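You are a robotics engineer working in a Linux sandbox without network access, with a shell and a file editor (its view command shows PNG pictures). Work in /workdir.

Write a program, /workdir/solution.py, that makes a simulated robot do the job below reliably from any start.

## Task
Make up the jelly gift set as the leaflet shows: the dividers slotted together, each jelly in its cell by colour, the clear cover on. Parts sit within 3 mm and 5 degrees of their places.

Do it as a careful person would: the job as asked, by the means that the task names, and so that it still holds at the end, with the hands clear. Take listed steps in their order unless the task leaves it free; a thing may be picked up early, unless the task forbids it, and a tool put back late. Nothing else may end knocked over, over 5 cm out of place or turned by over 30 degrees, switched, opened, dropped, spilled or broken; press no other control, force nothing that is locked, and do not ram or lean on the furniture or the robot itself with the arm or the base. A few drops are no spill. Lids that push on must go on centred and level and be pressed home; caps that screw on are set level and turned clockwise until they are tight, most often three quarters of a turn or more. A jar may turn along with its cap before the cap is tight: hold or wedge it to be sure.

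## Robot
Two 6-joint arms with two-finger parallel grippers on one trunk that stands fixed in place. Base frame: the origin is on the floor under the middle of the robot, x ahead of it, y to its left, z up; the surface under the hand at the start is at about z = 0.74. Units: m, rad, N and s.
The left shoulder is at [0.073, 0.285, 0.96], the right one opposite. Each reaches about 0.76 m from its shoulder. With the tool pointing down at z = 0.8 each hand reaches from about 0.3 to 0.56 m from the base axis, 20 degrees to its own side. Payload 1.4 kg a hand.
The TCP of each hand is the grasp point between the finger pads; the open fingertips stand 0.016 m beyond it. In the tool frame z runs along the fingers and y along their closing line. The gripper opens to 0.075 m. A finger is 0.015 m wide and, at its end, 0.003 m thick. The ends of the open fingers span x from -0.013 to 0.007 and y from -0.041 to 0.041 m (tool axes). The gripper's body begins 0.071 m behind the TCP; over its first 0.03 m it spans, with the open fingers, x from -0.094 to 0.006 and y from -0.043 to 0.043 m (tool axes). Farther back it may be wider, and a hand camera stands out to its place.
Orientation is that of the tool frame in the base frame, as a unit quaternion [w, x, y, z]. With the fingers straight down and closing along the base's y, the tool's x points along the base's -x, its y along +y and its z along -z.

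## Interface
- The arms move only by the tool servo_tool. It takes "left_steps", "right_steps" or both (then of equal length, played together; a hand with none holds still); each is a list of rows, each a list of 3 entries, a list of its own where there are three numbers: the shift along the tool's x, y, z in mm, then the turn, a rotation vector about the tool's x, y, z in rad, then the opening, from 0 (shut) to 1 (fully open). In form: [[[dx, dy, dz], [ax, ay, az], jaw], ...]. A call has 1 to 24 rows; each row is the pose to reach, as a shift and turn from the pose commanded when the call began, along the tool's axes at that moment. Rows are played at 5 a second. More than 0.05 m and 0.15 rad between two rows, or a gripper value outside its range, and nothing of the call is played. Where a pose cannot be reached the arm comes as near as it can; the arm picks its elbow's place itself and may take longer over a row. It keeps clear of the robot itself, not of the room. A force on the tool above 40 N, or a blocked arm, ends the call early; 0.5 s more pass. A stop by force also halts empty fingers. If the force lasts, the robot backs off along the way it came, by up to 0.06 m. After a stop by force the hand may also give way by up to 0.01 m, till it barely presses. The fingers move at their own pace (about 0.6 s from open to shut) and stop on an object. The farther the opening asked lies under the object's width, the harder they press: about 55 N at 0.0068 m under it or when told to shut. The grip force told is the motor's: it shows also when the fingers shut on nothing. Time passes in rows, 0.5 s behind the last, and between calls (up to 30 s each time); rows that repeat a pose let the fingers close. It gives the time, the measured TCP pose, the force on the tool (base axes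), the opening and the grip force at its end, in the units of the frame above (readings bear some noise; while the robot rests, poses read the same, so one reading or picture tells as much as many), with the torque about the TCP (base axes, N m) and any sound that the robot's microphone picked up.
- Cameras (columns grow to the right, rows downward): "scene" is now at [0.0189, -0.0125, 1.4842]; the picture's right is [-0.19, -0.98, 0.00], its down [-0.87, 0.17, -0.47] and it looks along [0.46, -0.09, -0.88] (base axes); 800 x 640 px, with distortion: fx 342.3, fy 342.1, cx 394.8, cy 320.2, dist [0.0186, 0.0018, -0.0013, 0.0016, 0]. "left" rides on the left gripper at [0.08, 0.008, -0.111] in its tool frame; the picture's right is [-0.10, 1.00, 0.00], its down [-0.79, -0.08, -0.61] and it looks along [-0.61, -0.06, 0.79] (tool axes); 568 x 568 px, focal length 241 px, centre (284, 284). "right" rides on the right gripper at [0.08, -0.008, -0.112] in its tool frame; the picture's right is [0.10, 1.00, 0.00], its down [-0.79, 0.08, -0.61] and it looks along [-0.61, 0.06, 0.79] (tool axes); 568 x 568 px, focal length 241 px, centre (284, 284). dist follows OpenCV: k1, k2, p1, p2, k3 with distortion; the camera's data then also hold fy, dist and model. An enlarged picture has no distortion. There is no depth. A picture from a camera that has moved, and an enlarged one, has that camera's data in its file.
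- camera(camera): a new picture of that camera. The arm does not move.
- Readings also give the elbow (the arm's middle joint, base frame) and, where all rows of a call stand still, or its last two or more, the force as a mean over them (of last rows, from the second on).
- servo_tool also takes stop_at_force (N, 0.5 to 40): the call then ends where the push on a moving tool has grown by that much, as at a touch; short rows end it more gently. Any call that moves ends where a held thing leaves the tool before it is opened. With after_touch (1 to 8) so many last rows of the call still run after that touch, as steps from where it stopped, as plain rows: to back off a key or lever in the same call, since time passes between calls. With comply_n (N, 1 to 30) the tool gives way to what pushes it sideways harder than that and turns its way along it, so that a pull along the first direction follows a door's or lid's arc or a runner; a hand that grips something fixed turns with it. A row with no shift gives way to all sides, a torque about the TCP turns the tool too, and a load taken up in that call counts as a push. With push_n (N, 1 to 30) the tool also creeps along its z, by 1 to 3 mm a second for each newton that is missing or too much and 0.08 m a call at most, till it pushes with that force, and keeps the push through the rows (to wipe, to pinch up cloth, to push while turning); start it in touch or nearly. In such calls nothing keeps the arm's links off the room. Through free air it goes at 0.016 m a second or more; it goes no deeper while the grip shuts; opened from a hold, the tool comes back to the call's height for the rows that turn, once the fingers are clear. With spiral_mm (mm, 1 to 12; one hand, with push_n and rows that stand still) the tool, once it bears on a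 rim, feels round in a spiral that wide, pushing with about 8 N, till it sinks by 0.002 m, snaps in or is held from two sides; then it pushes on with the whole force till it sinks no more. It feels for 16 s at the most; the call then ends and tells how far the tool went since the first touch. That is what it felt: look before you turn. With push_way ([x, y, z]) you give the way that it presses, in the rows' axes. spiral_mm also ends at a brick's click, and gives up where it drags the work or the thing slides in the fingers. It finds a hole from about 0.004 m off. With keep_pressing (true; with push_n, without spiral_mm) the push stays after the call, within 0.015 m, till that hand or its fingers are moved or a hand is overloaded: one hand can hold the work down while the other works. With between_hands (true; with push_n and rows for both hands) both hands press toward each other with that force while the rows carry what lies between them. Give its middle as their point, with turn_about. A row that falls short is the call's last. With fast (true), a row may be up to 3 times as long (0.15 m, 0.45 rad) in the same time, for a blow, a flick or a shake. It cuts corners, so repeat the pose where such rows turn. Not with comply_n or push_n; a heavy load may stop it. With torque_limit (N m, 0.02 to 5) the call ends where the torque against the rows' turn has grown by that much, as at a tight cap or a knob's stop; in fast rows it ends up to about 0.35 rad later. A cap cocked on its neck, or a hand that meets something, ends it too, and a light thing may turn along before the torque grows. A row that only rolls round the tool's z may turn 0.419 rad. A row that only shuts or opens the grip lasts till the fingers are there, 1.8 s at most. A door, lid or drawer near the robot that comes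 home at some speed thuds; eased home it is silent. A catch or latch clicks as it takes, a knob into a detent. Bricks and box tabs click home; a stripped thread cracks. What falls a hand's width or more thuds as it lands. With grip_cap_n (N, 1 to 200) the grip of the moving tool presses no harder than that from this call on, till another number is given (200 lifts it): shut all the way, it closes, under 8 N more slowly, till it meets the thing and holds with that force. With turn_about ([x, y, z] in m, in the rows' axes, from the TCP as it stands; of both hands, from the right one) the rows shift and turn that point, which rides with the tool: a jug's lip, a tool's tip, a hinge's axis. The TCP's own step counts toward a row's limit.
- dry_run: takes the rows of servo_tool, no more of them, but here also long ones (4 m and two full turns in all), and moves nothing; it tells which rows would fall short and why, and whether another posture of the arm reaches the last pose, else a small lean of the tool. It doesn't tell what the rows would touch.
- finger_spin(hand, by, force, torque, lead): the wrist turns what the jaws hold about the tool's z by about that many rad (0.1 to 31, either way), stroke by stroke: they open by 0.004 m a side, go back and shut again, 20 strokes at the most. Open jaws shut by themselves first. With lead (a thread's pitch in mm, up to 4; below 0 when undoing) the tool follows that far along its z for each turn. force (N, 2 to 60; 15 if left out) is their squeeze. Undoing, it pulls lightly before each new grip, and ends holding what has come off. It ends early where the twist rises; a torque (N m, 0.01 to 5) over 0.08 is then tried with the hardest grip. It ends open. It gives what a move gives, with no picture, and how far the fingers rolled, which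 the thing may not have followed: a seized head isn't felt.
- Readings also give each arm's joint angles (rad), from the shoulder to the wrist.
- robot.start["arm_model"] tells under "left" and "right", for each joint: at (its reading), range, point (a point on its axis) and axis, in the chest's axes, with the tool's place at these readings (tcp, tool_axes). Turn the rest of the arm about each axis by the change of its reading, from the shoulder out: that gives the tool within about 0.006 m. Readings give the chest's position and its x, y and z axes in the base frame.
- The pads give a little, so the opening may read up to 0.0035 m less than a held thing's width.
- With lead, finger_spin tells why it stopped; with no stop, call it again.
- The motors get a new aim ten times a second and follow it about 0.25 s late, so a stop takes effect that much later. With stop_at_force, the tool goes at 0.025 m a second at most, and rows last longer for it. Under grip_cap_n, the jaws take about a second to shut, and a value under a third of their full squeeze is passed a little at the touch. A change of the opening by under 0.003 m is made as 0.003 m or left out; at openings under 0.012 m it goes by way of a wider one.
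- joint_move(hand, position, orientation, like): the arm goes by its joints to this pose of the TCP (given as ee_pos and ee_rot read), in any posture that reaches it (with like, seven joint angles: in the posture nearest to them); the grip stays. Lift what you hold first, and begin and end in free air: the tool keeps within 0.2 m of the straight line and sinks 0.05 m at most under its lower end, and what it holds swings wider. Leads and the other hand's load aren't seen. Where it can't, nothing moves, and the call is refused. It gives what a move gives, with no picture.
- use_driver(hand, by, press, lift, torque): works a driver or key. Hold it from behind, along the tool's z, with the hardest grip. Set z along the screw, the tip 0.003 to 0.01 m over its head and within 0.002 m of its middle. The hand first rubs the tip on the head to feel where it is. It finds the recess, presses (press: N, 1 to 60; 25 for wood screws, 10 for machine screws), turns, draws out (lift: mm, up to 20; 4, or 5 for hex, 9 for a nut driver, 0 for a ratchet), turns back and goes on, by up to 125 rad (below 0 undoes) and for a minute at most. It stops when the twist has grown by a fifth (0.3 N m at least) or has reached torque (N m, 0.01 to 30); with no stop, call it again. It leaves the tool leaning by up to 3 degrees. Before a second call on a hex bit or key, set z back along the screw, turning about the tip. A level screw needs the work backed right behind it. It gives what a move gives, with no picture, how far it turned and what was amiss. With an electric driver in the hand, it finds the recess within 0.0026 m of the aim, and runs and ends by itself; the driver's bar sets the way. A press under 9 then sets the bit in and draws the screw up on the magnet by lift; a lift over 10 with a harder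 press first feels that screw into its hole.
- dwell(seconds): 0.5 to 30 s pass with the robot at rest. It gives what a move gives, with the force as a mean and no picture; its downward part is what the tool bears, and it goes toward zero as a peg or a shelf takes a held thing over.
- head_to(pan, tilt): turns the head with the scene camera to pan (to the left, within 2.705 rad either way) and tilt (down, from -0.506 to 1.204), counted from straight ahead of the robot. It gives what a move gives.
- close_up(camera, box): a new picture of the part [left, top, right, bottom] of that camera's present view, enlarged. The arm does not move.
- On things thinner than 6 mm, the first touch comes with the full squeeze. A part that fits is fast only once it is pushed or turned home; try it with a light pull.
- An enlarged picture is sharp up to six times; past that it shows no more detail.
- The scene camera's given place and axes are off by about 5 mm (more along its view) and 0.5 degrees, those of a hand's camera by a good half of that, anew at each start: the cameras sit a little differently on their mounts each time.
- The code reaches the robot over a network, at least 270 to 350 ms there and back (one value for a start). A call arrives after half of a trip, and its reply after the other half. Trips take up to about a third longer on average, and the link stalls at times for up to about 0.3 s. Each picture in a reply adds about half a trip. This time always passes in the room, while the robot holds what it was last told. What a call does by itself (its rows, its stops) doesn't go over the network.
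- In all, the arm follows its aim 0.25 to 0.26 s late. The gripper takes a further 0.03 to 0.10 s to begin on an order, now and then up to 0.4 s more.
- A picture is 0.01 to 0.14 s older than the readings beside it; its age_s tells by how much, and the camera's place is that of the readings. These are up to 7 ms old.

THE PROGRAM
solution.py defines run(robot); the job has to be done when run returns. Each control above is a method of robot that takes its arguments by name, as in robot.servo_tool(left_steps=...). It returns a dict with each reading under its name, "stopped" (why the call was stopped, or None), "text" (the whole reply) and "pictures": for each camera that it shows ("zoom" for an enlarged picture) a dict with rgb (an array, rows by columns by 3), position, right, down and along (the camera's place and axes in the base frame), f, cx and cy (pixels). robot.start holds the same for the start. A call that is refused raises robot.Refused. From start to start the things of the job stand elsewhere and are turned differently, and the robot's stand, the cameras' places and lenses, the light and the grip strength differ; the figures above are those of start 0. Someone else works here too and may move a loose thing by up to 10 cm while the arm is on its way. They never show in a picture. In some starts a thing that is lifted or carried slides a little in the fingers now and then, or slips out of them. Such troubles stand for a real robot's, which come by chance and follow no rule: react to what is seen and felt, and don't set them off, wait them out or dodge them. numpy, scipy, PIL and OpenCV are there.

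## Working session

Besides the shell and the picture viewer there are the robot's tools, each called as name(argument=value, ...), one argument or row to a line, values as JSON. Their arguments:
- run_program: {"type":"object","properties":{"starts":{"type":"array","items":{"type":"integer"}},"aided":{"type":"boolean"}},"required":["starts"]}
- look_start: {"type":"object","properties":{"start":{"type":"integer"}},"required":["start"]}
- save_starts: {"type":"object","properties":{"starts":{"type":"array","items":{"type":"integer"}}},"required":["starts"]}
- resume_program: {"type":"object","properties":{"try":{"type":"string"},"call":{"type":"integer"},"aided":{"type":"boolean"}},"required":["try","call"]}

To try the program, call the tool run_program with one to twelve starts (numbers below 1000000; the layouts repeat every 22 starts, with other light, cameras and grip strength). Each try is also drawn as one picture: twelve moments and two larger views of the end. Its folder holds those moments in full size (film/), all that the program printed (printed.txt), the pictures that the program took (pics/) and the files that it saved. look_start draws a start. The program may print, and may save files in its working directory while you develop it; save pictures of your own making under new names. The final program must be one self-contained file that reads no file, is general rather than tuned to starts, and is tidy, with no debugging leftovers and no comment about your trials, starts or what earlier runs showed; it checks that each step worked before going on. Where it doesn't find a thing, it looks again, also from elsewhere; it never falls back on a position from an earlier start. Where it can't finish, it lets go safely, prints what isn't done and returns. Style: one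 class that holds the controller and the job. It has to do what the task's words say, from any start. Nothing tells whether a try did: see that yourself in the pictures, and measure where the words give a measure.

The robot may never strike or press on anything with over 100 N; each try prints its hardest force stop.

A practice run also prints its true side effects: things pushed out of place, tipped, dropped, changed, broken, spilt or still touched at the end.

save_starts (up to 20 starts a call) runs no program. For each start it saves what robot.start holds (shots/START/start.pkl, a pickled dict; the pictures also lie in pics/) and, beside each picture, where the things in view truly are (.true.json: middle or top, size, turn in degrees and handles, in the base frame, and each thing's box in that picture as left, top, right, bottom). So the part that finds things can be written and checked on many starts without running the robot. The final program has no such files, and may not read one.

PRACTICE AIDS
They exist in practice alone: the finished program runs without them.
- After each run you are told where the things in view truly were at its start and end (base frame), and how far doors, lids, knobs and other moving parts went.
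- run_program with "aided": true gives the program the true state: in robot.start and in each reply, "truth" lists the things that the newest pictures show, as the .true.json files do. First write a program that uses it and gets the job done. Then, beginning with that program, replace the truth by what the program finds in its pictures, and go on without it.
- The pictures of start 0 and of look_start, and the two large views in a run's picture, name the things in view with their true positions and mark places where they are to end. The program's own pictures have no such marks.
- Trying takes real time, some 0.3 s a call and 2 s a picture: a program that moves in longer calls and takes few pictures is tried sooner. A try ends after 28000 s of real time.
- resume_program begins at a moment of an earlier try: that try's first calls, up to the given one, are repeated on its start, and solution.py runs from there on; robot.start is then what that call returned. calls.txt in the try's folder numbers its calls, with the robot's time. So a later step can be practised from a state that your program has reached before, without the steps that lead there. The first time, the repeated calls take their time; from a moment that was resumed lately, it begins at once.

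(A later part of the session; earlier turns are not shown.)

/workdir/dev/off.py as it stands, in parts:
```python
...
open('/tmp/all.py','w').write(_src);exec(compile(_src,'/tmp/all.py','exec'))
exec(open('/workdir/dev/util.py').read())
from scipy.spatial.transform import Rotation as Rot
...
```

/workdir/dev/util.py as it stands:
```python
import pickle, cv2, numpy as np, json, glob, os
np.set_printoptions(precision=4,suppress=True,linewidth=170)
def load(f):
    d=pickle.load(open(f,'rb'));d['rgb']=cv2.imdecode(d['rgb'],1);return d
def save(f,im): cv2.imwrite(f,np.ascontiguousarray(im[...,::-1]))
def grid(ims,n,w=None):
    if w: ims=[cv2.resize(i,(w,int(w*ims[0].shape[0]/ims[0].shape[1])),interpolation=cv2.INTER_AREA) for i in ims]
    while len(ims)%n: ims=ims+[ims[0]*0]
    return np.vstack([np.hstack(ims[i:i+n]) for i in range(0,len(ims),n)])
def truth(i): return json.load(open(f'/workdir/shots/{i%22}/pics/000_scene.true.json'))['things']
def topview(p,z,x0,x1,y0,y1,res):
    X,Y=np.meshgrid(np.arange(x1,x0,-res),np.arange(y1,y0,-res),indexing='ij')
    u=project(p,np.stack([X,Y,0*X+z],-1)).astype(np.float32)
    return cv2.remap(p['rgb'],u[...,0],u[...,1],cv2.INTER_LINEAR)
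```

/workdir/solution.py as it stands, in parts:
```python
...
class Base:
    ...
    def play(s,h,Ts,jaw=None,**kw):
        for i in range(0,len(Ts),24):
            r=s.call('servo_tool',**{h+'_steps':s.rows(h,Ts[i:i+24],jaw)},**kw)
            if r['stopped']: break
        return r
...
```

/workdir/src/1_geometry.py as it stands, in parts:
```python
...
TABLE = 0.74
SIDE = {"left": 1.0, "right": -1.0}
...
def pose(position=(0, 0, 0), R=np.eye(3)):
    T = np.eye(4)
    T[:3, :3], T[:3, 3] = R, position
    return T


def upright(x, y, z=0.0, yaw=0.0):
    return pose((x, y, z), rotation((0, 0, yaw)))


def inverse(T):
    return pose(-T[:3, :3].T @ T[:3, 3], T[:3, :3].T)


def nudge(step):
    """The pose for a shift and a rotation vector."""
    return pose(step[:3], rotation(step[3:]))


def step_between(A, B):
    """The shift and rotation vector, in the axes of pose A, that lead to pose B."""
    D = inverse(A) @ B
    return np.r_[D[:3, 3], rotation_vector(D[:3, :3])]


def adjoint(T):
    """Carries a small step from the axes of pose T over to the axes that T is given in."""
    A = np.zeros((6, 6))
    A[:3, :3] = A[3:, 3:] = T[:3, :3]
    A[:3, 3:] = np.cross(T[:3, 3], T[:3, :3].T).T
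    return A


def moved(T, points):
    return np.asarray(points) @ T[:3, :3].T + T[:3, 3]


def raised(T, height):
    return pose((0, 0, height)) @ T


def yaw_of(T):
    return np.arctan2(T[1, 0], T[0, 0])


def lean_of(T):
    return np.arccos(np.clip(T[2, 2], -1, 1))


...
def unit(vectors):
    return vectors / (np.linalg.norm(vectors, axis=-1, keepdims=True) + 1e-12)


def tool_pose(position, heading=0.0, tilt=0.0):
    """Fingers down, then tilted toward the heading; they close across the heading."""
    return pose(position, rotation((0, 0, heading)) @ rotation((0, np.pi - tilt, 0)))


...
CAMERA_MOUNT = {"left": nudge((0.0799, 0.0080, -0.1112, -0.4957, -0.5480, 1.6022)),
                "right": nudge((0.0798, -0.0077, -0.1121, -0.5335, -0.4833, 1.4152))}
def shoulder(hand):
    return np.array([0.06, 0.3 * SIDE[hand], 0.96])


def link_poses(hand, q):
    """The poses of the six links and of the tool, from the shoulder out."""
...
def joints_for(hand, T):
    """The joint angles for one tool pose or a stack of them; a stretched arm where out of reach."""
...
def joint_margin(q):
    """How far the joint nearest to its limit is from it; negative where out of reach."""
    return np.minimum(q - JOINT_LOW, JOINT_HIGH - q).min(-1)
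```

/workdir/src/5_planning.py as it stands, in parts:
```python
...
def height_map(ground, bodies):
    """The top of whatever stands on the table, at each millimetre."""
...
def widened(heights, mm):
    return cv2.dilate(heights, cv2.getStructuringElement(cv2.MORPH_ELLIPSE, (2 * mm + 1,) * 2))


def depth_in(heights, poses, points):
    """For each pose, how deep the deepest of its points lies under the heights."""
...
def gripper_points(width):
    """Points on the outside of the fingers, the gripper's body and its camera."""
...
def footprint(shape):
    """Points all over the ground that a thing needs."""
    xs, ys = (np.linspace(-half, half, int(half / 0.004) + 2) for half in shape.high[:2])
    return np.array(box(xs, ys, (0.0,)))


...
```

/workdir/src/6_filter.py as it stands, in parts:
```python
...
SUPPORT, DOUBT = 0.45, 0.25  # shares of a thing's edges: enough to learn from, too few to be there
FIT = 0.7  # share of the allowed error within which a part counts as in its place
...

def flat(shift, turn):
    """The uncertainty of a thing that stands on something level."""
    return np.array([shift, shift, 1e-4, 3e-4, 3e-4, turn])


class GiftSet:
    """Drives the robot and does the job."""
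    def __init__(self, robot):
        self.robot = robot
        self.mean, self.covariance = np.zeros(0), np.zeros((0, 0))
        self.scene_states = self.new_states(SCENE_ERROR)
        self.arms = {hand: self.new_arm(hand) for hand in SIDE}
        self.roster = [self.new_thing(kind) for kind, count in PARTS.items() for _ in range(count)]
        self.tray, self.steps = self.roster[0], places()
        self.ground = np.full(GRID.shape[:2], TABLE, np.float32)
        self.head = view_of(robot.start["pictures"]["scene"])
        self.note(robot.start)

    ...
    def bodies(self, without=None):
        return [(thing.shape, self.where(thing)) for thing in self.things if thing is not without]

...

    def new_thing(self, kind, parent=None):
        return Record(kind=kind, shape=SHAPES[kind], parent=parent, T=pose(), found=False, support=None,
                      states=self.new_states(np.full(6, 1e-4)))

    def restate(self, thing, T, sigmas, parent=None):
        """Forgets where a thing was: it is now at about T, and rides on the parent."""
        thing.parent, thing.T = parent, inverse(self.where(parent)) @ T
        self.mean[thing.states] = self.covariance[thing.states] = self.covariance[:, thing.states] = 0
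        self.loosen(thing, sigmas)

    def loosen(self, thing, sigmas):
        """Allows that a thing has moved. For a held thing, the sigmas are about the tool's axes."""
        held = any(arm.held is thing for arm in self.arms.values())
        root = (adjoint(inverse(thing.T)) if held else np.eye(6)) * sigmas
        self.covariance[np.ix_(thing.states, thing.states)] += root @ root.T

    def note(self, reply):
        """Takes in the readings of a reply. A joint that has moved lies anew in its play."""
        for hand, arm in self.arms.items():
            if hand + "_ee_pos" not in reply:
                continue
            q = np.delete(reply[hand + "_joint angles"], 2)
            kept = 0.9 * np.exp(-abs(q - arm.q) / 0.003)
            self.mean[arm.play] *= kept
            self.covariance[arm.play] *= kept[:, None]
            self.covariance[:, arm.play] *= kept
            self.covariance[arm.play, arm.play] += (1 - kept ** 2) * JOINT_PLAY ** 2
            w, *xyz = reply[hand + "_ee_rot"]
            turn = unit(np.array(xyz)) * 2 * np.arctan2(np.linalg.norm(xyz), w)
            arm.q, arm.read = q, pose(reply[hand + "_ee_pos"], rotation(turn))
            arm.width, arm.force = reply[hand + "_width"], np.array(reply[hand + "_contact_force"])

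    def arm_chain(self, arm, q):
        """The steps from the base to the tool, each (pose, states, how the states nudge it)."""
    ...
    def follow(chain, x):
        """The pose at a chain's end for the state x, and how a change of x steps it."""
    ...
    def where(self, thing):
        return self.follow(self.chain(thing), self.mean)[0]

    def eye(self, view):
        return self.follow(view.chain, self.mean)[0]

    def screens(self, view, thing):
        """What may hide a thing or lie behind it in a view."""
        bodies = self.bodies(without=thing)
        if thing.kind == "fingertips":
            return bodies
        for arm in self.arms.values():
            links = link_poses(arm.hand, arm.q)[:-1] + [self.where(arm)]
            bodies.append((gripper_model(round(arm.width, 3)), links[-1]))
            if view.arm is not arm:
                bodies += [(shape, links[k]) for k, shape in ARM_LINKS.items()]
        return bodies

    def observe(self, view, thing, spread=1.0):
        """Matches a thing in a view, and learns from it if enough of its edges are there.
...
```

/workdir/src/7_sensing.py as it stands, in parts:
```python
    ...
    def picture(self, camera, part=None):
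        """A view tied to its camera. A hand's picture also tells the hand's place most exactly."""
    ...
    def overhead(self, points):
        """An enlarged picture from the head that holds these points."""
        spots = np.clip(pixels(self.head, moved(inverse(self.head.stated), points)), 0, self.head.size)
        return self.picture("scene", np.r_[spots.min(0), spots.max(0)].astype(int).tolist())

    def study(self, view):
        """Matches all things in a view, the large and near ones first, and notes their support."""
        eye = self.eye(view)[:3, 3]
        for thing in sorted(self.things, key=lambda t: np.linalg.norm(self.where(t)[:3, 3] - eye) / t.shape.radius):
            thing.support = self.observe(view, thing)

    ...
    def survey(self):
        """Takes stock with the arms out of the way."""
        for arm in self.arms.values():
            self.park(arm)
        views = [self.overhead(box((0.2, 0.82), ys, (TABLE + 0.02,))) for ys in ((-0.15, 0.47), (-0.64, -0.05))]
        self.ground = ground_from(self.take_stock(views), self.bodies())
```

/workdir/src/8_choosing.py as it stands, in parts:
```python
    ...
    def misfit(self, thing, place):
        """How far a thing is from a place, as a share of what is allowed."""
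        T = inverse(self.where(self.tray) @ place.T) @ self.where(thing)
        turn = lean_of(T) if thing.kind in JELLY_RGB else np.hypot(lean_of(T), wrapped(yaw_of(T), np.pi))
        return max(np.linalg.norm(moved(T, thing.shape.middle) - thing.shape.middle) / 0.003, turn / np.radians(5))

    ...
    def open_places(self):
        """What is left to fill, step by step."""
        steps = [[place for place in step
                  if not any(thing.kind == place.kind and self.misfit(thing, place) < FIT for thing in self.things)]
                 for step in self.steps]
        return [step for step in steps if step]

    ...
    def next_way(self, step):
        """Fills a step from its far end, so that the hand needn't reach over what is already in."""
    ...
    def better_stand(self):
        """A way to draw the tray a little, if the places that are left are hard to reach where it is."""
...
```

```bash
cd /workdir && mv src/8_choosing.py src/7b_choosing.py && mv src/7_sensing.py src/7a_sensing.py && cat > src/8_moving.py <<'E'
    # ------------------------------------------------------------ moving

    def true_pose(self, arm, command):
        q = joints_for(arm.hand, command)
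        return self.follow(self.arm_chain(arm, q), self.mean)[0] @ inverse(link_poses(arm.hand, q)[-1]) @ command

    def command_for(self, arm, T):
        """The pose to command so that the tool truly comes to T."""
        command = T
        for _ in range(4):
            command = command @ inverse(self.true_pose(arm, command)) @ T
        return command

    def play(self, arm, commands, **options):
        """Sends the tool through commanded poses. Gives the reason if it was stopped."""
        start, arm.parked = arm.read, False
        for part in (commands[k:k + 24] for k in range(0, len(commands), 24)):
            steps = [step_between(start, T) for T in part]
            rows = [[(1000 * step[:3]).tolist(), step[3:].tolist(), arm.jaw] for step in steps]
            reply = self.robot.servo_tool(**{arm.hand + "_steps": rows}, **options)
            self.note(reply)
            if reply["stopped"]:
                return reply["stopped"]
            start = part[-1]

    def move(self, arm, *poses, pace=0.015, **options):
        """Goes through true poses on straight lines."""
        return self.play(arm, path_through([arm.read] + [self.command_for(arm, T) for T in poses], pace), **options)

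    def travel(self, arm, T):
        """Goes to a pose by the joints, high enough to clear all that stands on the table."""
        end = self.command_for(arm, T)
        first, last = joints_for(arm.hand, arm.read), joints_for(arm.hand, end)
        between = np.linspace(first, last, int(abs(last - first).max() / 0.07) + 2)[1:-1]
        path = [arm.read, *(link_poses(arm.hand, q)[-1] for q in between), end]
        points = gripper_points(round(arm.width if arm.held else OPEN * arm.jaw, 3))
        if arm.held:
            points = np.vstack([points, moved(arm.held.T, footprint(arm.held.shape))])
        heights = widened(height_map(self.ground, self.bodies(without=arm.held)), 12)
        rise = depth_in(heights, np.array([self.true_pose(arm, P) for P in path_through(path, 0.015)]), points).max() + 0.01
        if rise > 0.002:
            path = [path[0], *(raised(P, rise) for P in (path[0], *path, end)), end]
        stop = self.play(arm, path_through(path, 0.04))
        require(not stop, f"the {arm.hand} arm was stopped on its way: {stop}")

    def set_fingers(self, arm, width):
        arm.jaw = min(1.0, float(width) / OPEN)
        self.play(arm, [arm.read])

    def park(self, arm):
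        if not arm.parked:
            self.travel(arm, PARKED[arm.hand])
            arm.parked = True

    def viewpoint(self, arm, spot, turn, tilt, height):
        """A pose in easy reach from which the hand's camera sees a spot."""
        out = spot[:2] - shoulder(arm.hand)[:2]
        heading = np.arctan2(out[1], out[0]) + turn
        near = spot[:2] - (0.02 + 0.15 * tilt) * np.array([np.cos(heading), np.sin(heading)])
        for back in np.arange(0, 0.4, 0.02):
            T = tool_pose((*(near - back * unit(out)), height), heading, tilt)
            if joint_margin(joints_for(arm.hand, T)) > 0.2:
                break
        return T

    def train(self, arm):
        """Learns an arm's errors by looking at the tray and at its own fingertips in several postures."""
        arm.jaw, tips, matched = 1.0, self.new_thing("fingertips", arm), 0
        for turn, tilt, height in TRAINING:
            self.travel(arm, self.viewpoint(arm, self.where(self.tray)[:3, 3], SIDE[arm.hand] * turn, tilt, height))
            view = self.picture(arm.hand)
            if (self.observe(view, self.tray) or 0) >= SUPPORT:
                self.study(view)
                self.observe(self.picture(arm.hand, FINGERTIP_BOX), tips)
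                matched += 1
        arm.trained = matched >= 2
        require(arm.trained, f"the {arm.hand} hand's camera doesn't see the tray")

E
cat > src/9_job.py <<'E'
    # ------------------------------------------------------------ the job

    def look(self, arm, *things, overhead=False):
        """Looks with the hand's camera, and from the head too if asked or if it takes that to see the things."""
        self.study(self.picture(arm.hand))
        shares = [thing.support or 0 for thing in things]
        if overhead or min(shares, default=1) < SUPPORT:
            self.study(self.overhead(self.where(things[0])[:3, 3] + 0.15 * np.vstack([np.eye(3), -np.eye(3)])))
            shares = [max(share, thing.support or 0) for share, thing in zip(shares, things)]
        return min(shares, default=1) >= SUPPORT

    def take(self, way):
        arm, thing = way.arm, way.thing

        def tool(height):
            return raised(self.where(thing) @ way.grip, height)

        arm.jaw = float(way.width + GRASPS[thing.kind].opening) / OPEN
        self.travel(arm, tool(HOVER))
        self.loosen(thing, flat(0.002, 0.01))
        require(self.look(arm, thing), f"the {thing.kind} is not where it was")
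        require(not self.move(arm, tool(0.025), tool(0), stop_at_force=25), f"no room to take the {thing.kind}")
        self.look(arm)
        if np.linalg.norm(step_between(self.where(arm), tool(0))[:3]) > 0.0012:
            self.move(arm, tool(0))
        self.set_fingers(arm, 0)
        offset = step_between(tool(0), self.where(arm)) * (1, 0, 1, 0, 1, 0)
        arm.held = thing
        self.restate(thing, self.where(arm) @ inverse(way.grip @ nudge(offset)), GRIPPED * (1, 1, 1, *(5, 1, 5) if thing.kind in JELLY_RGB else (1, 1, 1)), arm)
        self.check_hold(way)

    def check_hold(self, way):
        require(0.4 * way.width < way.arm.width and abs(way.arm.width - way.width) < 0.004, f"the {way.thing.kind} is not in the fingers")

    def tool_for(self, way, height):
        """Where the tool has to be for the held thing to be so high over its goal."""
        return raised(self.where(way.base) @ way.goal, height) @ inverse(self.where(way.thing)) @ self.where(way.arm)

    def error(self, way, height):
        """How far the corners of the held thing are from there, sideways and in height."""
        corners = box(*zip(way.thing.shape.low, way.thing.shape.high))
        misses = moved(self.where(way.thing), corners) - moved(raised(self.where(way.base) @ way.goal, height), corners)
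        return np.linalg.norm(misses[:, :2], axis=1).max(), abs(misses[:, 2]).max()

    def line_up(self, way, height, tolerance, overhead):
        for attempt in range(4):
            things = (way.thing, self.tray) if way.base else (way.thing,)
            seen = self.look(way.arm, *things, overhead=overhead and not attempt)
            require(seen or not overhead, f"the held {way.thing.kind} or the tray is not where it should be")
            sideways, upward = self.error(way, height)
            if sideways < tolerance and upward < 0.002:
                break
            self.move(way.arm, self.tool_for(way, height))

    def put(self, way):
        arm, thing = way.arm, way.thing
        high, low = (0.036, 0.031) if thing.kind in DIVIDERS else (0.052, 0.033 if thing.kind == "cover" else 0.004)
        self.move(arm, raised(self.where(arm), high + 0.004))
        self.check_hold(way)
        self.travel(arm, self.tool_for(way, high))
        self.check_hold(way)
        self.loosen(thing, SLIDE)
        self.loosen(self.tray, flat(0.001, 0.005))
        self.line_up(way, high, 0.003, True)
        require(not self.move(arm, self.tool_for(way, high), self.tool_for(way, low), stop_at_force=25), "something is in the way")
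        self.line_up(way, low, 0.0007, False)
        self.move(arm, self.tool_for(way, -0.0005), pace=0.005, stop_at_force=25)
        self.release(way)

    def drag(self, way):
        self.move(way.arm, self.tool_for(way, 0), pace=0.008)
        self.release(way)

    def release(self, way):
        arm, thing = way.arm, way.thing
        T = self.where(thing)
        self.set_fingers(arm, way.width + GRASPS[thing.kind].release)
        arm.held = None
        if way.base:
            self.restate(thing, self.where(way.base) @ way.goal, SEATED, way.base)
            for other in self.things:
                if other.parent is self.tray:
                    self.loosen(other, flat(0.0003, 0.001))
            self.loosen(self.tray, flat(0.0015, 0.01))
        else:
            self.restate(thing, upright(*T[:2, 3], TABLE, yaw_of(T)), flat(0.003, 0.03))
        self.move(arm, raised(self.where(arm), HOVER))
        require(self.look(arm, thing), f"the {thing.kind} is not where it was put")

    def carry_out(self, way):
        for other in self.arms.values():
            if other is not way.arm:
                self.park(other)
        if not way.arm.trained:
            return self.train(way.arm)
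        self.take(way)
        self.drag(way) if way.thing is self.tray else self.put(way)

    def let_go(self):
        for arm in self.arms.values():
            if arm.held:
                thing, T = arm.held, self.where(arm.held)
                self.set_fingers(arm, arm.width + 0.012)
                arm.held, thing.found = None, False
                self.restate(thing, T, flat(0.01, 0.1))
            if not arm.parked:
                self.move(arm, raised(self.where(arm), HOVER))

    def work(self):
        self.survey()
        troubles = 0
        for _ in range(40):
            try:
                steps = self.open_places()
                if not steps or troubles > 3:
                    break
                way = (len(steps) == len(self.steps) and self.better_stand()) or self.next_way(steps[0])
                require(np.isfinite(way.cost), "no way")
                self.carry_out(way)
            except RuntimeError as trouble:
                print(trouble)
                troubles += 1
                self.let_go()
                self.survey()
        self.survey()


def run(robot):
    GiftSet(robot).work()
E
python3 - <<'E'
s=open('/workdir/src/6_filter.py').read()
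s=s.replace('''

def flat(shift''','''OPEN = 0.075
PARKED = {"left": tool_pose((0.25, 0.45, 0.98), 0.65), "right": tool_pose((0.16, -0.54, 0.98), -1.1)}
TRAINING = ((0.0, 0.1, 0.92), (0.6, 0.35, 0.9), (-0.7, 0.35, 0.89), (0.0, 0.7, 0.88))  # turn, tilt, height
FINGERTIP_BOX = [195, 235, 375, 345]
GRIPPED = np.array([0.001, 0.0002, 0.001, 0.003, 0.02, 0.003])
SLIDE = np.array([0.003, 0.0, 0.003, 0.0, 0.04, 0.0])
SEATED = np.array([0.0015, 0.0015, 0.001, 0.015, 0.01, 0.01])


def require(condition, trouble):
    if not condition:
        raise RuntimeError(trouble)


def flat(shift''')
s=s.replace("parent=parent, T=pose(), found=False, support=None,","parent=parent, T=T, found=False, support=None,").replace("def new_thing(self, kind, parent=None):","def new_thing(self, kind, parent=None, T=upright(0, 0, 0, -0.9)):")
open('/workdir/src/6_filter.py','w').write(s)
s=open('/workdir/src/8_moving.py').read()
s=s.replace('self.new_thing("fingertips", arm)','self.new_thing("fingertips", arm, pose())')
open('/workdir/src/8_moving.py','w').write(s)
s=open('/workdir/src/1_geometry.py').read()
s=s.replace('''def adjoint(T):''','''def path_through(poses, pace):
    """Rows on straight lines from the first pose through the others, no more than pace apart."""
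    rows = []
    for A, B in zip(poses, poses[1:]):
        step = step_between(A, B)
        count = int(max(np.linalg.norm(step[:3]) / pace, np.linalg.norm(step[3:]) / 0.13)) + 1
        rows += [A @ nudge(step * k / count) for k in range(1, count + 1)]
    return rows


def adjoint(T):''')
open('/workdir/src/1_geometry.py','w').write(s)
s=open('/workdir/src/9_job.py').read()
s=s.replace("GRIPPED * (1, 1, 1, *(5, 1, 5) if thing.kind in JELLY_RGB else (1, 1, 1))","GRIPPED * ((1, 1, 1, 5, 1, 5) if thing.kind in JELLY_RGB else 1)")
open('/workdir/src/9_job.py','w').write(s)
E
cat > dev/hooks.py <<'E'


# ================= DEV HOOKS (never part of the final program) =================
import pickle as _pickle, time as _time, traceback as _tb, builtins as _bi, sys as _sys
_LOG = []; _REC = []; _N = [0, 0.0]
def _log(*a): _LOG.append('%3d %4.0fs ' % tuple(_N) + ' '.join(str(x) for x in a))
def print(*a): _log('PRINT', *a); _bi.print('[%d]' % _N[0], *a)
def _r(v, k=1e3, n=1): return '(' + ' '.join('%.*f' % (n, x * k) for x in np.ravel(v)) + ')'
def _d(s): return _r(s[:3]) + _r(s[3:], 57.3)
class _Robot:
    def __init__(s, robot):
        s.r = robot; s.start = robot.start; s.Refused = getattr(robot, 'Refused', KeyError); s.truth = None
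        _REC.append(('start', {}, s.strip(robot.start)))
    def strip(s, r):
        r = dict(r); r['pictures'] = {c: {k: v for k, v in p.items() if k != 'rgb'} for c, p in r.get('pictures', {}).items()}; return r
    def __getattr__(s, name):
        def call(**kw):
            r = getattr(s.r, name)(**kw); _N[0] += 1; _N[1] = r.get('time', _N[1]); _REC.append((name, kw, s.strip(r)))
            if name == 'servo_tool':
                h = 'left' if 'left_steps' in kw else 'right'; rows = kw[h + '_steps']
                extra = [l for l in r['text'].split('\n') if not l.startswith(('time', 'left', 'right', 'chest', 'head'))]
                _log('   servo', h[0], len(rows), _r(rows[-1][0], 1), 'F' + _r(r[h + '_contact_force'], 1, 0), 'w%.1f' % (r[h + '_width'] * 1e3), *extra)
            return r
        return call
def _wrap(name, after=None, before=None):
    if not hasattr(GiftSet, name): return
    f = getattr(GiftSet, name)
    def g(self, *a, **k):
        if before: before(self, *a, **k)
        r = f(self, *a, **k)
        if after: after(self, r, *a, **k)
        return r
    setattr(GiftSet, name, g)
def _short(t): return t.kind[:2] + t.kind[5:7] * (' ' in t.kind)
def _study(self, r, view):
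    _log('   see', view.arm.hand[0] if view.arm else 's', ' '.join('%s%s%d' % (_short(t), '*' * (t.parent is not None and t.parent.kind == 'arm') + "'" * (t.parent is self.tray), t.support * 100) for t in self.things if t.support is not None))
def _fit(self, t):
    ps = [p for s in self.steps for p in s if p.kind == t.kind]
    if not ps: return ''
    p = min(ps, key=lambda p: self.misfit(t, p)); T = inverse(self.where(self.tray) @ p.T) @ self.where(t)
    return '%s %.2f%s' % (_short(t), self.misfit(t, p), _r(moved(T, t.shape.middle) - t.shape.middle) + '%.1f' % np.degrees(lean_of(T)))
def _way(self, way):
    T = self.where(way.thing) @ way.grip
    _log('WAY', way.thing.kind, way.arm.hand, 'cost %.1f tilt %.0f' % (way.cost, np.degrees(np.arccos(-T[2, 2]))), 'from', _r(T[:3, 3], 1e3, 0), 'to', _r((self.where(way.base) @ way.goal)[:3, 3], 1e3, 0), '' if way.base else 'TABLE')
_wrap('study', _study); _wrap('carry_out', before=_way)
_wrap('survey', lambda s, r, *a, **k: _log('SURVEY missing', [t.kind for t in s.roster if not t.found]))
_wrap('error', lambda s, r, way, h: _log('  err h%.0f' % (h * 1e3), _r(r), 'inhand', _d(step_between(pose(), inverse(s.where(way.arm)) @ s.where(way.thing) @ way.grip))))
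_wrap('release', lambda s, r, way, *a, **k: _log('  FIT', _fit(s, way.thing)))
_obs = GiftSet.observe
def _observe(self, view, thing, *a, **k):
    r = _obs(self, view, thing, *a, **k)
    if thing.kind == 'fingertips': _log('   tips', r and round(r, 2))
    return r
GiftSet.observe = _observe
def run(robot):
    job = GiftSet(_Robot(robot)); t = _time.process_time(); run.job = job
    try: job.work()
    except Exception: print(_tb.format_exc()[-900:])
    finally:
        try:
            fits = [_fit(job, t) for t in job.things if t.kind in GRASPS and t is not job.tray]; _log('END', *fits)
            _bi.print('calls %d, %.0f s, cpu %.0f s; found %d; misfits' % (*_N, _time.process_time() - t, len(job.things)), ' '.join(f.split('(')[0].replace(' ', '') for f in fits))
        finally:
            open('log.txt', 'w').write('\n'.join(_LOG) + '\n'); _pickle.dump(_REC, open('rec.pkl', 'wb'))
E
cat > dev/build.sh <<'E'
#!/bin/bash
# build.sh [final]
cd /workdir; export LC_ALL=C
if [ "$1" = final ]; then cat src/*.py > solution.py; else cat src/*.py dev/hooks.py > solution.py; fi
python3 -c "import ast;ast.parse(open('solution.py').read())" && wc -l solution.py
E
chmod +x dev/build.sh; dev/build.sh
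cat > dev/fake.py <<'E'
# kinematic fake robot: catches Python errors; pictures are the survey's, later matches are faked
import pickle,sys,os
exec(compile(open('/workdir/solution.py').read(),'solution.py','exec'))
exec(open('/workdir/dev/util.py').read())
from scipy.spatial.transform import Rotation as Rot
class Fake:
    Refused=KeyError
    def __init__(s,i):
        s.i=i;s.start=pickle.load(open(f'/workdir/shots/{i}/start.pkl','rb'));s.n=0;s.w={h:.075 for h in SIDE};s.t=0
        s.T={h:pose(s.start[h+'_ee_pos'],Rot.from_quat(np.roll(s.start[h+'_ee_rot'],-1)).as_matrix()) for h in SIDE}
    def reply(s):
        r=dict(stopped=None,text='',time=s.t)
        for h,T in s.T.items(): r.update({h+'_ee_pos':T[:3,3],h+'_ee_rot':np.roll(Rot.from_matrix(T[:3,:3]).as_quat(),1),h+'_joint angles':np.insert(joints_for(h,T),2,0),h+'_width':s.w[h],h+'_contact_force':[0,0,0]})
        return r
    def servo_tool(s,left_steps=None,right_steps=None,**k):
        h,rows=('left',left_steps) if left_steps else ('right',right_steps);assert 1<=len(rows)<=24;P=s.T[h]
        for p,a,j in rows:
            T=s.T[h]@nudge(np.r_[np.array(p)/1e3,a]);d=step_between(P,T);assert np.linalg.norm(d[:3])<.05 and np.linalg.norm(d[3:])<.15 and 0<=j<=1 and type(j) is float;P=T
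            if joint_margin(joints_for(h,T))<0: _log('LIMIT',joints_for(h,T).round(2));_bi.print('LIMIT',_N[0],joints_for(h,T).round(2))
        s.T[h]=P;s.w[h]=max(j*.075,WAY[0].width if j==0 else 0);s.t+=.5+.2*len(rows);return s.reply()
    def pic(s,c):
        if c=='scene': s.n+=1;return load(f'/workdir/sv/{s.i}/{"rl"[s.n%2]}.pk')
        p=load(f'/workdir/sv/{s.i}/R1.pk');C=s.T[c]@CAMERA_MOUNT[c];p.update(position=C[:3,3],right=C[:3,0],down=C[:3,1],along=C[:3,2]);return p
    def close_up(s,camera,box): return dict(pictures=dict(zoom=s.pic(camera)))
    def camera(s,camera): return dict(pictures={camera:s.pic(camera)})
WAY=[None];_wrap('carry_out',before=lambda s,w:WAY.__setitem__(0,w))
_o2=GiftSet.observe
def ob(s,v,t,*a,**k):
    if s.robot.r.n<=2 and not v.arm: return _o2(s,v,t,*a,**k)
    return .9
GiftSet.observe=ob
os.chdir('/tmp')
for i in map(int,sys.argv[1:]): _LOG.clear();run(Fake(i))
E
python3 dev/fake.py 0 13; grep -v "see\|servo" /tmp/log.txt | head -20
```

```text
1212 solution.py
calls 311, 340 s, cpu 17 s; found 21; misfits co0.00 sh0.00 sh0.00 sh0.00 lo0.00 lo0.00 or0.00 or0.00 pu0.00 pu0.00 gr0.00 gr0.00 pi0.00 pi0.00 ye0.00 ye0.00 re0.00 re0.00
calls 631, 355 s, cpu 19 s; found 21; misfits co0.00 sh0.00 sh0.00 sh0.00 lo0.00 lo0.00 or0.00 or0.00 pu0.00 pu0.00 gr0.00 gr0.00 pi0.00 pi0.00 ye0.00 ye0.00 re0.00 re0.00
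315    8s SURVEY missing []
315    8s WAY tray right cost 0.8 tilt 20 from (576 -186 775) to (597 -64 740) TABLE
327   24s WAY tray right cost 0.8 tilt 20 from (576 -186 775) to (597 -64 740) TABLE
336   33s   FIT 
336   33s WAY long right cost 1.9 tilt 45 from (450 -69 775) to (622 -75 746) 
345   44s   err h36 (0.0 0.0) inhand (0.0 0.0 -0.0)(-0.0 0.0 0.0)
347   45s   err h31 (0.0 0.0) inhand (0.0 -0.0 0.0)(0.0 0.0 0.0)
351   48s   FIT lo 0.00(0.0 -0.0 -0.0)0.0
351   48s WAY long right cost 1.2 tilt 30 from (418 -52 777) to (572 -54 746) 
360   58s   err h36 (0.0 0.0) inhand (0.0 -0.0 0.0)(0.0 0.0 0.0)
362   59s   err h31 (0.0 0.0) inhand (0.0 0.0 0.0)(0.0 0.0 0.0)
366   63s   FIT lo 0.00(-0.0 -0.0 -0.0)0.0
366   63s WAY short left cost 1.8 tilt 40 from (416 194 776) to (618 -15 746) 
380   84s WAY short left cost 1.8 tilt 40 from (416 194 776) to (618 -15 746) 
389   96s   err h36 (0.0 0.0) inhand (0.0 -0.0 -0.0)(0.0 0.0 -0.0)
391   97s   err h31 (0.0 0.0) inhand (-0.0 -0.0 -0.0)(0.0 0.0 -0.0)
395  100s   FIT sh 0.00(0.0 0.0 -0.0)0.0
395  100s WAY short right cost 1.7 tilt 40 from (349 164 776) to (597 -64 746) 
408  124s   err h36 (0.0 0.0) inhand (0.0 0.0 0.0)(0.0 -0.0 0.0)
410  125s   err h31 (0.0 0.0) inhand (0.0 -0.0 0.0)(0.0 -0.0 0.0)
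```

run_program(
  starts=[0,13],
  aided=true,
)

```text
start 0: the program ran to its end; ended at 234 s after 130 calls; force stops 0; side effects: none; picture: runs/012_start0/film.png
truly, at the start (base frame, m): wooden gift tray middle [0.501, -0.044, 0.757], turned -88.0 degrees; long divider middle [0.313, -0.007, 0.762], turned -106.0 degrees; long divider middle [0.348, -0.017, 0.762], turned -106.0 degrees; short divider middle [0.287, 0.224, 0.762], turned -93.0 degrees; short divider middle [0.323, 0.223, 0.762], turned -93.0 degrees; short divider middle [0.359, 0.221, 0.762], turned -93.0 degrees; orange jelly middle [0.293, -0.324, 0.762], turned -162.0 degrees; purple jelly middle [0.354, -0.224, 0.762], turned -70.0 degrees; green jelly middle [0.572, -0.208, 0.762], turned -87.0 degrees; pink jelly middle [0.337, -0.397, 0.762], turned -96.0 degrees; yellow jelly middle [0.642, -0.363, 0.762], turned -149.0 degrees; red jelly middle [0.65, -0.15, 0.762], turned -72.0 degrees; red jelly middle [0.454, -0.479, 0.762], turned -89.0 degrees; yellow jelly middle [0.482, -0.409, 0.762], turned -88.0 degrees; pink jelly middle [0.468, -0.26, 0.762], turned -85.0 degrees; green jelly middle [0.355, -0.467, 0.762], turned 99.0 degrees
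truly, at the end (base frame, m): wooden gift tray middle [0.501, -0.044, 0.757], turned -88.0 degrees; long divider middle [0.474, -0.045, 0.76], turned -88.0 degrees; long divider middle [0.528, -0.043, 0.76], turned -88.0 degrees; short divider middle [0.499, 0.009, 0.788], turned 2.0 degrees; short divider middle [0.499, 0.01, 0.76], turned 3.0 degrees; short divider middle [0.5, -0.007, 0.775], turned 2.0 degrees; orange jelly middle [0.293, -0.324, 0.762], turned -162.0 degrees; purple jelly middle [0.354, -0.224, 0.762], turned -70.0 degrees; green jelly middle [0.572, -0.208, 0.762], turned -87.0 degrees; pink jelly middle [0.337, -0.397, 0.762], turned -96.0 degrees; yellow jelly middle [0.642, -0.363, 0.762], turned -149.0 degrees; red jelly middle [0.65, -0.15, 0.762], turned -72.0 degrees; red jelly middle [0.454, -0.479, 0.762], turned -89.0 degrees; yellow jelly middle [0.482, -0.409, 0.762], turned -88.0 degrees; pink jelly middle [0.468, -0.26, 0.762], turned -85.0 degrees; green jelly middle [0.355, -0.467, 0.762], turned 99.0 degrees
[90] the held short or the tray is not where it should be
[106] the held short or the tray is not where it should be
[121] the held short or the tray is not where it should be
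[126] no way
calls 130, 224 s, cpu 37 s; found 18; misfits co96.73 lo0.12 lo0.10 or84.02 or117.33 pu87.41 pu59.21 gr148.82 gr46.60 pi117.43 pi54.67 ye94.90 ye91.69 re136.98 re56.00

start 13: the program ran to its end; ended at 336 s after 222 calls; force stops 0; side effects: none; picture: runs/012_start13/film.png
truly, at the start (base frame, m): wooden gift tray middle [0.633, -0.082, 0.757], turned 90.0 degrees; long divider middle [0.42, -0.053, 0.762], turned -116.0 degrees; long divider middle [0.452, -0.068, 0.762], turned -116.0 degrees; short divider middle [0.349, 0.166, 0.762], turned -76.0 degrees; short divider middle [0.384, 0.175, 0.762], turned -76.0 degrees; short divider middle [0.419, 0.184, 0.762], turned -76.0 degrees; orange jelly middle [0.414, -0.366, 0.762], turned -73.0 degrees; purple jelly middle [0.386, -0.236, 0.762], turned -89.0 degrees; green jelly middle [0.66, -0.254, 0.762], turned 4.0 degrees; pink jelly middle [0.344, -0.385, 0.762], turned 169.0 degrees; yellow jelly middle [0.595, -0.476, 0.762], turned 64.0 degrees; red jelly middle [0.588, -0.288, 0.762], turned -101.0 degrees; red jelly middle [0.42, -0.468, 0.762], turned -28.0 degrees; yellow jelly middle [0.511, -0.503, 0.762], turned -103.0 degrees; pink jelly middle [0.503, -0.276, 0.762], turned -98.0 degrees; green jelly middle [0.44, -0.549, 0.762], turned 168.0 degrees
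truly, at the end (base frame, m): wooden gift tray middle [0.613, -0.072, 0.757], turned 67.0 degrees; long divider middle [0.588, -0.061, 0.76], turned -113.0 degrees; long divider middle [0.638, -0.083, 0.76], turned -113.0 degrees; short divider middle [0.613, -0.072, 0.76], turned 157.0 degrees; short divider middle [0.591, -0.121, 0.77], turned 157.0 degrees; short divider middle [0.634, -0.022, 0.76], turned -24.0 degrees; orange jelly middle [0.414, -0.366, 0.762], turned -73.0 degrees; purple jelly middle [0.386, -0.236, 0.762], turned -89.0 degrees; green jelly middle [0.66, -0.254, 0.762], turned 4.0 degrees; pink jelly middle [0.344, -0.385, 0.762], turned 169.0 degrees; yellow jelly middle [0.595, -0.476, 0.762], turned 64.0 degrees; red jelly middle [0.588, -0.288, 0.762], turned -101.0 degrees; red jelly middle [0.42, -0.468, 0.762], turned -28.0 degrees; yellow jelly middle [0.511, -0.503, 0.762], turned -103.0 degrees; pink jelly middle [0.503, -0.276, 0.762], turned -98.0 degrees; green jelly middle [0.44, -0.549, 0.762], turned 168.0 degrees
[149] the short is not where it was put
[182] the short is not where it was put
[214] the short is not where it was put
[218] no way
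calls 222, 330 s, cpu 41 s; found 20; misfits co91.61 sh0.41 sh0.32 lo0.28 lo0.58 or89.22 or131.39 pu94.08 pu77.10 gr160.00 gr45.34 pi119.82 pi55.70 ye121.09 ye109.81 re137.78 re63.97
```

```bash
cd /workdir && head -125 runs/012_start0/log.txt | cut -c1-170
```

```text
  1    5s    servo l 22 (24.7 430.7 -21.8) F(1 2 1) w75.0
  2   10s    servo r 18 (203.1 -261.2 -22.9) F(1 -2 0) w75.0
  4   10s SURVEY missing []
  4   10s WAY long right cost 0.9 tilt 20 from (334 -14 777) to (515 -38 746) 
  5   25s    servo r 24 (265.9 459.2 53.5) F(5 2 1) w75.0
  6   26s    servo r 1 (-4.5 30.6 4.9) F(5 3 1) w75.0
  7   26s    see r tr71 co99 sh r100 lora51 sh83 sh87 sh86 lo99 lo98 gr97 pi96 re91
  8   26s    tips 0.84
  9   30s    servo r 10 (-5.5 28.1 19.9) F(4 4 1) w75.0
 10   30s    see r tr78 co89 lora84 lo89 lo74 gr97 pi96 ye39
 11   30s    tips 0.77
 12   36s    servo r 21 (-45.1 -69.7 28.9) F(-1 -0 -0) w75.0
 13   36s    see r tr75 co81 sh r96 lora94 sh75 sh57 sh52 lo96 lo90 gr97 re96
 14   36s    tips 0.79
 15   41s    servo r 14 (24.8 81.5 -0.5) F(3 2 -1) w75.0
 16   41s    see r tr76 co73 sh r100 lora100 sh73 sh87 lo89 lo78 gr90 pi92 re23
 17   41s    tips 0.84
 17   41s WAY long right cost 1.1 tilt 25 from (341 -17 777) to (523 -39 746) 
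 18   46s    servo r 7 (33.8 102.9 51.3) F(-2 -2 0) w16.7
 19   46s    see r tr84 co73 sh r100 lora96 sh62 lo98 lo84
 20   49s    servo r 4 (18.7 3.1 36.0) F(-1 -1 1) w16.7
 21   49s    see r tr80 co57 lora97 lo100 lo92
 22   51s    servo r 1 (0.0 0.0 0.0) F(-1 -0 -0) w2.2
 23   52s    servo r 3 (-17.4 -1.0 -36.1) F(0 -1 -1) w2.2
 24   57s    servo r 20 (-15.0 -184.6 16.3) F(0 0 1) w2.2
 25   57s    see r tr68 co83 sh r87 lora93 sh93 sh92 sh83 lo86 lo*100
 26   57s    see s tr70 co93 lo*98
 26   57s   err h36 (2.4 2.2) inhand (0.1 -0.1 0.8)(0.1 -0.1 0.0)
 27   60s    servo r 1 (0.2 1.5 1.7) F(4 3 0) w2.2
 28   60s    see r tr70 co83 sh r88 lora96 sh94 sh93 sh86 lo88 lo*100
 28   60s   err h36 (3.1 4.0) inhand (0.1 -0.1 0.9)(0.1 -0.1 0.0)
 29   61s    servo r 1 (-2.7 -2.5 -2.9) F(-7 -2 -1) w2.2
 30   61s    see r tr69 co82 sh r87 lora93 sh97 sh95 sh87 lo87 lo*100
 30   61s   err h36 (3.2 3.1) inhand (0.1 -0.1 1.0)(0.1 -0.1 0.0)
 31   63s    servo r 1 (1.9 2.5 2.0) F(-7 -3 -0) w2.2
 32   63s    see r tr68 co83 sh r85 lora96 sh92 sh93 sh88 lo88 lo*100
 32   63s   err h36 (0.7 0.5) inhand (0.1 -0.1 1.0)(0.1 -0.1 0.0)
 33   65s    servo r 2 (1.9 -0.1 5.1) F(0 0 1) w2.2
 34   65s    see r tr72 co82 sh r88 lora93 sh96 sh91 sh87 lo88 lo*97
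 34   65s   err h31 (1.0 0.6) inhand (0.2 -0.1 1.0)(0.1 -0.1 0.0)
 35   66s    servo r 1 (-0.3 -0.5 0.8) F(7 2 -1) w2.2
 36   66s    see r tr77 co82 sh r87 lora96 sh95 sh91 sh88 lo86 lo*97
 36   66s   err h31 (0.5 3.6) inhand (0.2 -0.1 1.0)(0.1 -0.1 0.0)
 37   68s    servo r 1 (-1.8 -0.0 -3.0) F(-5 -3 -0) w2.2
 38   68s    see r tr68 co84 sh r88 lora97 sh94 sh92 sh89 lo86 lo*97
 38   68s   err h31 (1.8 3.2) inhand (0.2 -0.1 1.0)(0.1 -0.1 -0.0)
 39   70s    servo r 1 (1.5 1.2 2.5) F(-0 -1 -0) w2.2
 40   70s    see r tr69 co85 sh r89 lora93 sh95 sh92 sh83 lo88 lo*100
 40   70s   err h31 (0.7 0.2) inhand (0.2 -0.1 1.1)(0.1 -0.1 -0.0)
 41   73s    servo r 7 (13.0 1.4 28.6) F(-4 -2 0) w2.2
 42   74s    servo r 1 (0.0 0.0 0.0) F(1 1 1) w14.3
 43   75s    servo r 3 (-16.8 -1.3 -36.3) F(-1 -0 -2) w14.3
 44   75s    see r tr75 co83 sh r88 lora100 sh93 sh88 sh79 lo88 lo'95
 44   75s   FIT lo 0.46(-0.4 -0.9 0.0)2.3
 44   75s WAY long right cost 0.7 tilt 15 from (308 -6 777) to (470 -42 746) 
 45   81s    servo r 15 (-50.2 213.6 12.6) F(-0 -2 1) w17.4
 46   81s    see r tr86 co73 sh r100 lora91 sh63 lo69 lo'82
 47   84s    servo r 3 (9.1 1.1 38.2) F(2 2 1) w17.4
 48   84s    see r tr81 co68 lora95 lo79 lo'78
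 49   86s    servo r 1 (1.2 0.3 1.8) F(-2 -3 1) w17.4
 50   87s    servo r 1 (0.0 0.0 0.0) F(1 -0 1) w2.2
 51   88s    servo r 3 (-10.9 -1.1 -38.5) F(1 2 -2) w2.2
 52   92s    servo r 14 (-1.5 -169.2 8.0) F(-0 -1 1) w2.2
 53   92s    see r tr77 co75 lora99 sh75 sh58 lo*96 lo'77
 54   92s    see s tr79 co95 lora100 lo*97
 54   92s   err h36 (4.2 1.2) inhand (1.3 -0.1 2.3)(0.1 0.0 0.0)
 55   94s    servo r 1 (-1.7 2.3 1.2) F(5 3 -1) w2.2
 56   94s    see r tr75 co78 lora96 sh82 sh51 lo*96 lo'75
 56   94s   err h36 (1.2 2.0) inhand (1.3 -0.1 2.4)(0.2 0.1 0.0)
 57   96s    servo r 1 (-1.0 -0.4 -1.4) F(2 1 -1) w2.2
 58   96s    see r tr75 co75 lora97 sh80 sh50 lo*96 lo'76
 58   96s   err h36 (1.3 1.3) inhand (1.3 -0.1 2.5)(0.2 0.1 -0.0)
 59   98s    servo r 2 (1.0 -0.7 3.6) F(-1 -1 0) w2.2
 60   98s    see r tr74 co74 lora95 sh81 sh55 lo*98 lo'81
 60   98s   err h31 (1.6 3.8) inhand (1.3 -0.1 2.5)(0.2 0.1 -0.0)
 61   99s    servo r 1 (1.8 0.5 2.6) F(-3 -2 1) w2.2
 62   99s    see r tr82 co73 lora97 sh61 lo*94 lo'78
 62   99s   err h31 (0.7 1.4) inhand (1.3 -0.1 2.5)(0.2 0.1 -0.0)
 63  102s    servo r 7 (8.4 1.0 29.0) F(-6 -3 1) w2.2
 64  103s    servo r 1 (0.0 0.0 0.0) F(1 -0 0) w13.9
 65  105s    servo r 3 (-10.4 -1.0 -38.6) F(0 -1 -1) w13.9
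 66  105s    see r tr76 co74 lora96 sh84 sh57 lo'88 lo'83
 66  105s   FIT lo 0.47(-0.6 -0.8 0.1)2.3
 66  105s WAY short left cost 0.9 tilt 20 from (318 230 777) to (494 12 746) 
 67  111s    servo r 24 (423.9 321.2 -287.9) F(2 -2 1) w13.9
 68  112s    servo r 1 (12.6 -16.7 -3.8) F(2 -2 1) w13.9
 69  117s    servo l 19 (130.2 -429.1 60.5) F(0 -0 1) w75.0
 70  117s    see l tr63 co88 lora66 sh30 lo'90 lo'92 or25 pu89 pu81 gr30 gr70 pi54
 71  117s    tips 0.8
 72  121s    servo l 10 (-61.4 -47.6 25.6) F(-5 5 -1) w75.0
 73  121s    see l tr79 co89 lora34 lo'95 lo'93 or45 pu94 gr81 pi94 ye32 re47
 74  121s    tips 0.73
 75  127s    servo l 21 (-48.3 72.0 24.4) F(2 -2 1) w75.0
 76  127s    see l tr76 co57 lora88 lo'69 lo'70 pu61 gr62 pi40 ye20 ye35
 77  127s    tips 0.73
 78  132s    servo l 16 (24.4 -80.7 -2.3) F(1 -0 2) w75.0
 79  132s    see l tr78 co29 lora94 lo'88 lo'95 or14 pu22 pu71 gr8 gr21 pi17 pi30 ye25 ye25 re27 re15
 80  132s    tips 0.55
 80  132s WAY short left cost 0.9 tilt 20 from (318 229 777) to (494 12 746) 
 81  138s    servo l 20 (178.7 102.9 -71.1) F(0 -0 -0) w17.0
 82  138s    see l tr83 co79 sh r87 lora99 sh87 sh69 sh73 lo'98 lo'100 re10
 83  141s    servo l 4 (15.2 -3.3 38.4) F(1 -0 1) w17.0
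 84  141s    see l tr83 co26 sh r88 sh80 sh75 sh68 lo'96 re14
 85  143s    servo l 1 (0.0 0.0 0.0) F(-0 1 2) w2.2
 86  145s    servo l 3 (-14.1 1.1 -37.9) F(0 0 -1) w2.2
 87  150s    servo l 24 (-133.5 152.4 41.9) F(-5 4 -0) w2.2
 88  153s    servo l 9 (-47.9 -54.5 23.6) F(-1 1 1) w2.2
 89  153s    see l tr71 co78 sh*43 lo'87 lo'86 gr90 re28
 90  153s    see s tr74 lo'93 lo'100
 90  153s PRINT the held short or the tray is not where it should be
 91  155s    servo l 1 (0.0 0.0 0.0) F(0 0 0) w13.9
 92  156s    servo l 3 (-14.1 -0.7 -37.5) F(-2 -0 -1) w13.9
 93  161s    servo l 18 (165.7 449.1 -209.0) F(3 1 1) w13.9
 95  161s SURVEY missing ['short']
 95  161s WAY short left cost 0.9 tilt 20 from (353 226 777) to (493 12 746) 
 96  168s    servo l 21 (54.8 -248.6 159.5) F(1 -0 1) w17.0
 97  168s    see l tr85 co79 sh r94 sh88 sh73 lo'39 lo'55 re11
 98  172s    servo l 4 (13.6 -3.7 39.8) F(0 0 2) w17.0
 99  172s    see l tr80 co52 sh r85 sh56 sh74 re11
100  173s    servo l 1 (1.5 0.8 -0.2) F(-1 -0 -1) w17.0
101  174s    servo l 1 (0.0 0.0 0.0) F(-1 -1 0) w2.2
102  176s    servo l 3 (-13.7 1.2 -38.0) F(1 0 -1) w2.2
103  182s    servo l 24 (-128.4 119.6 41.6) F(-3 2 0) w2.2
104  184s    servo l 10 (-50.4 -60.0 21.6) F(1 0 0) w2.2
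105  184s    see l tr73 co78 sh*38 lo'84 lo'85 gr86 re31
```

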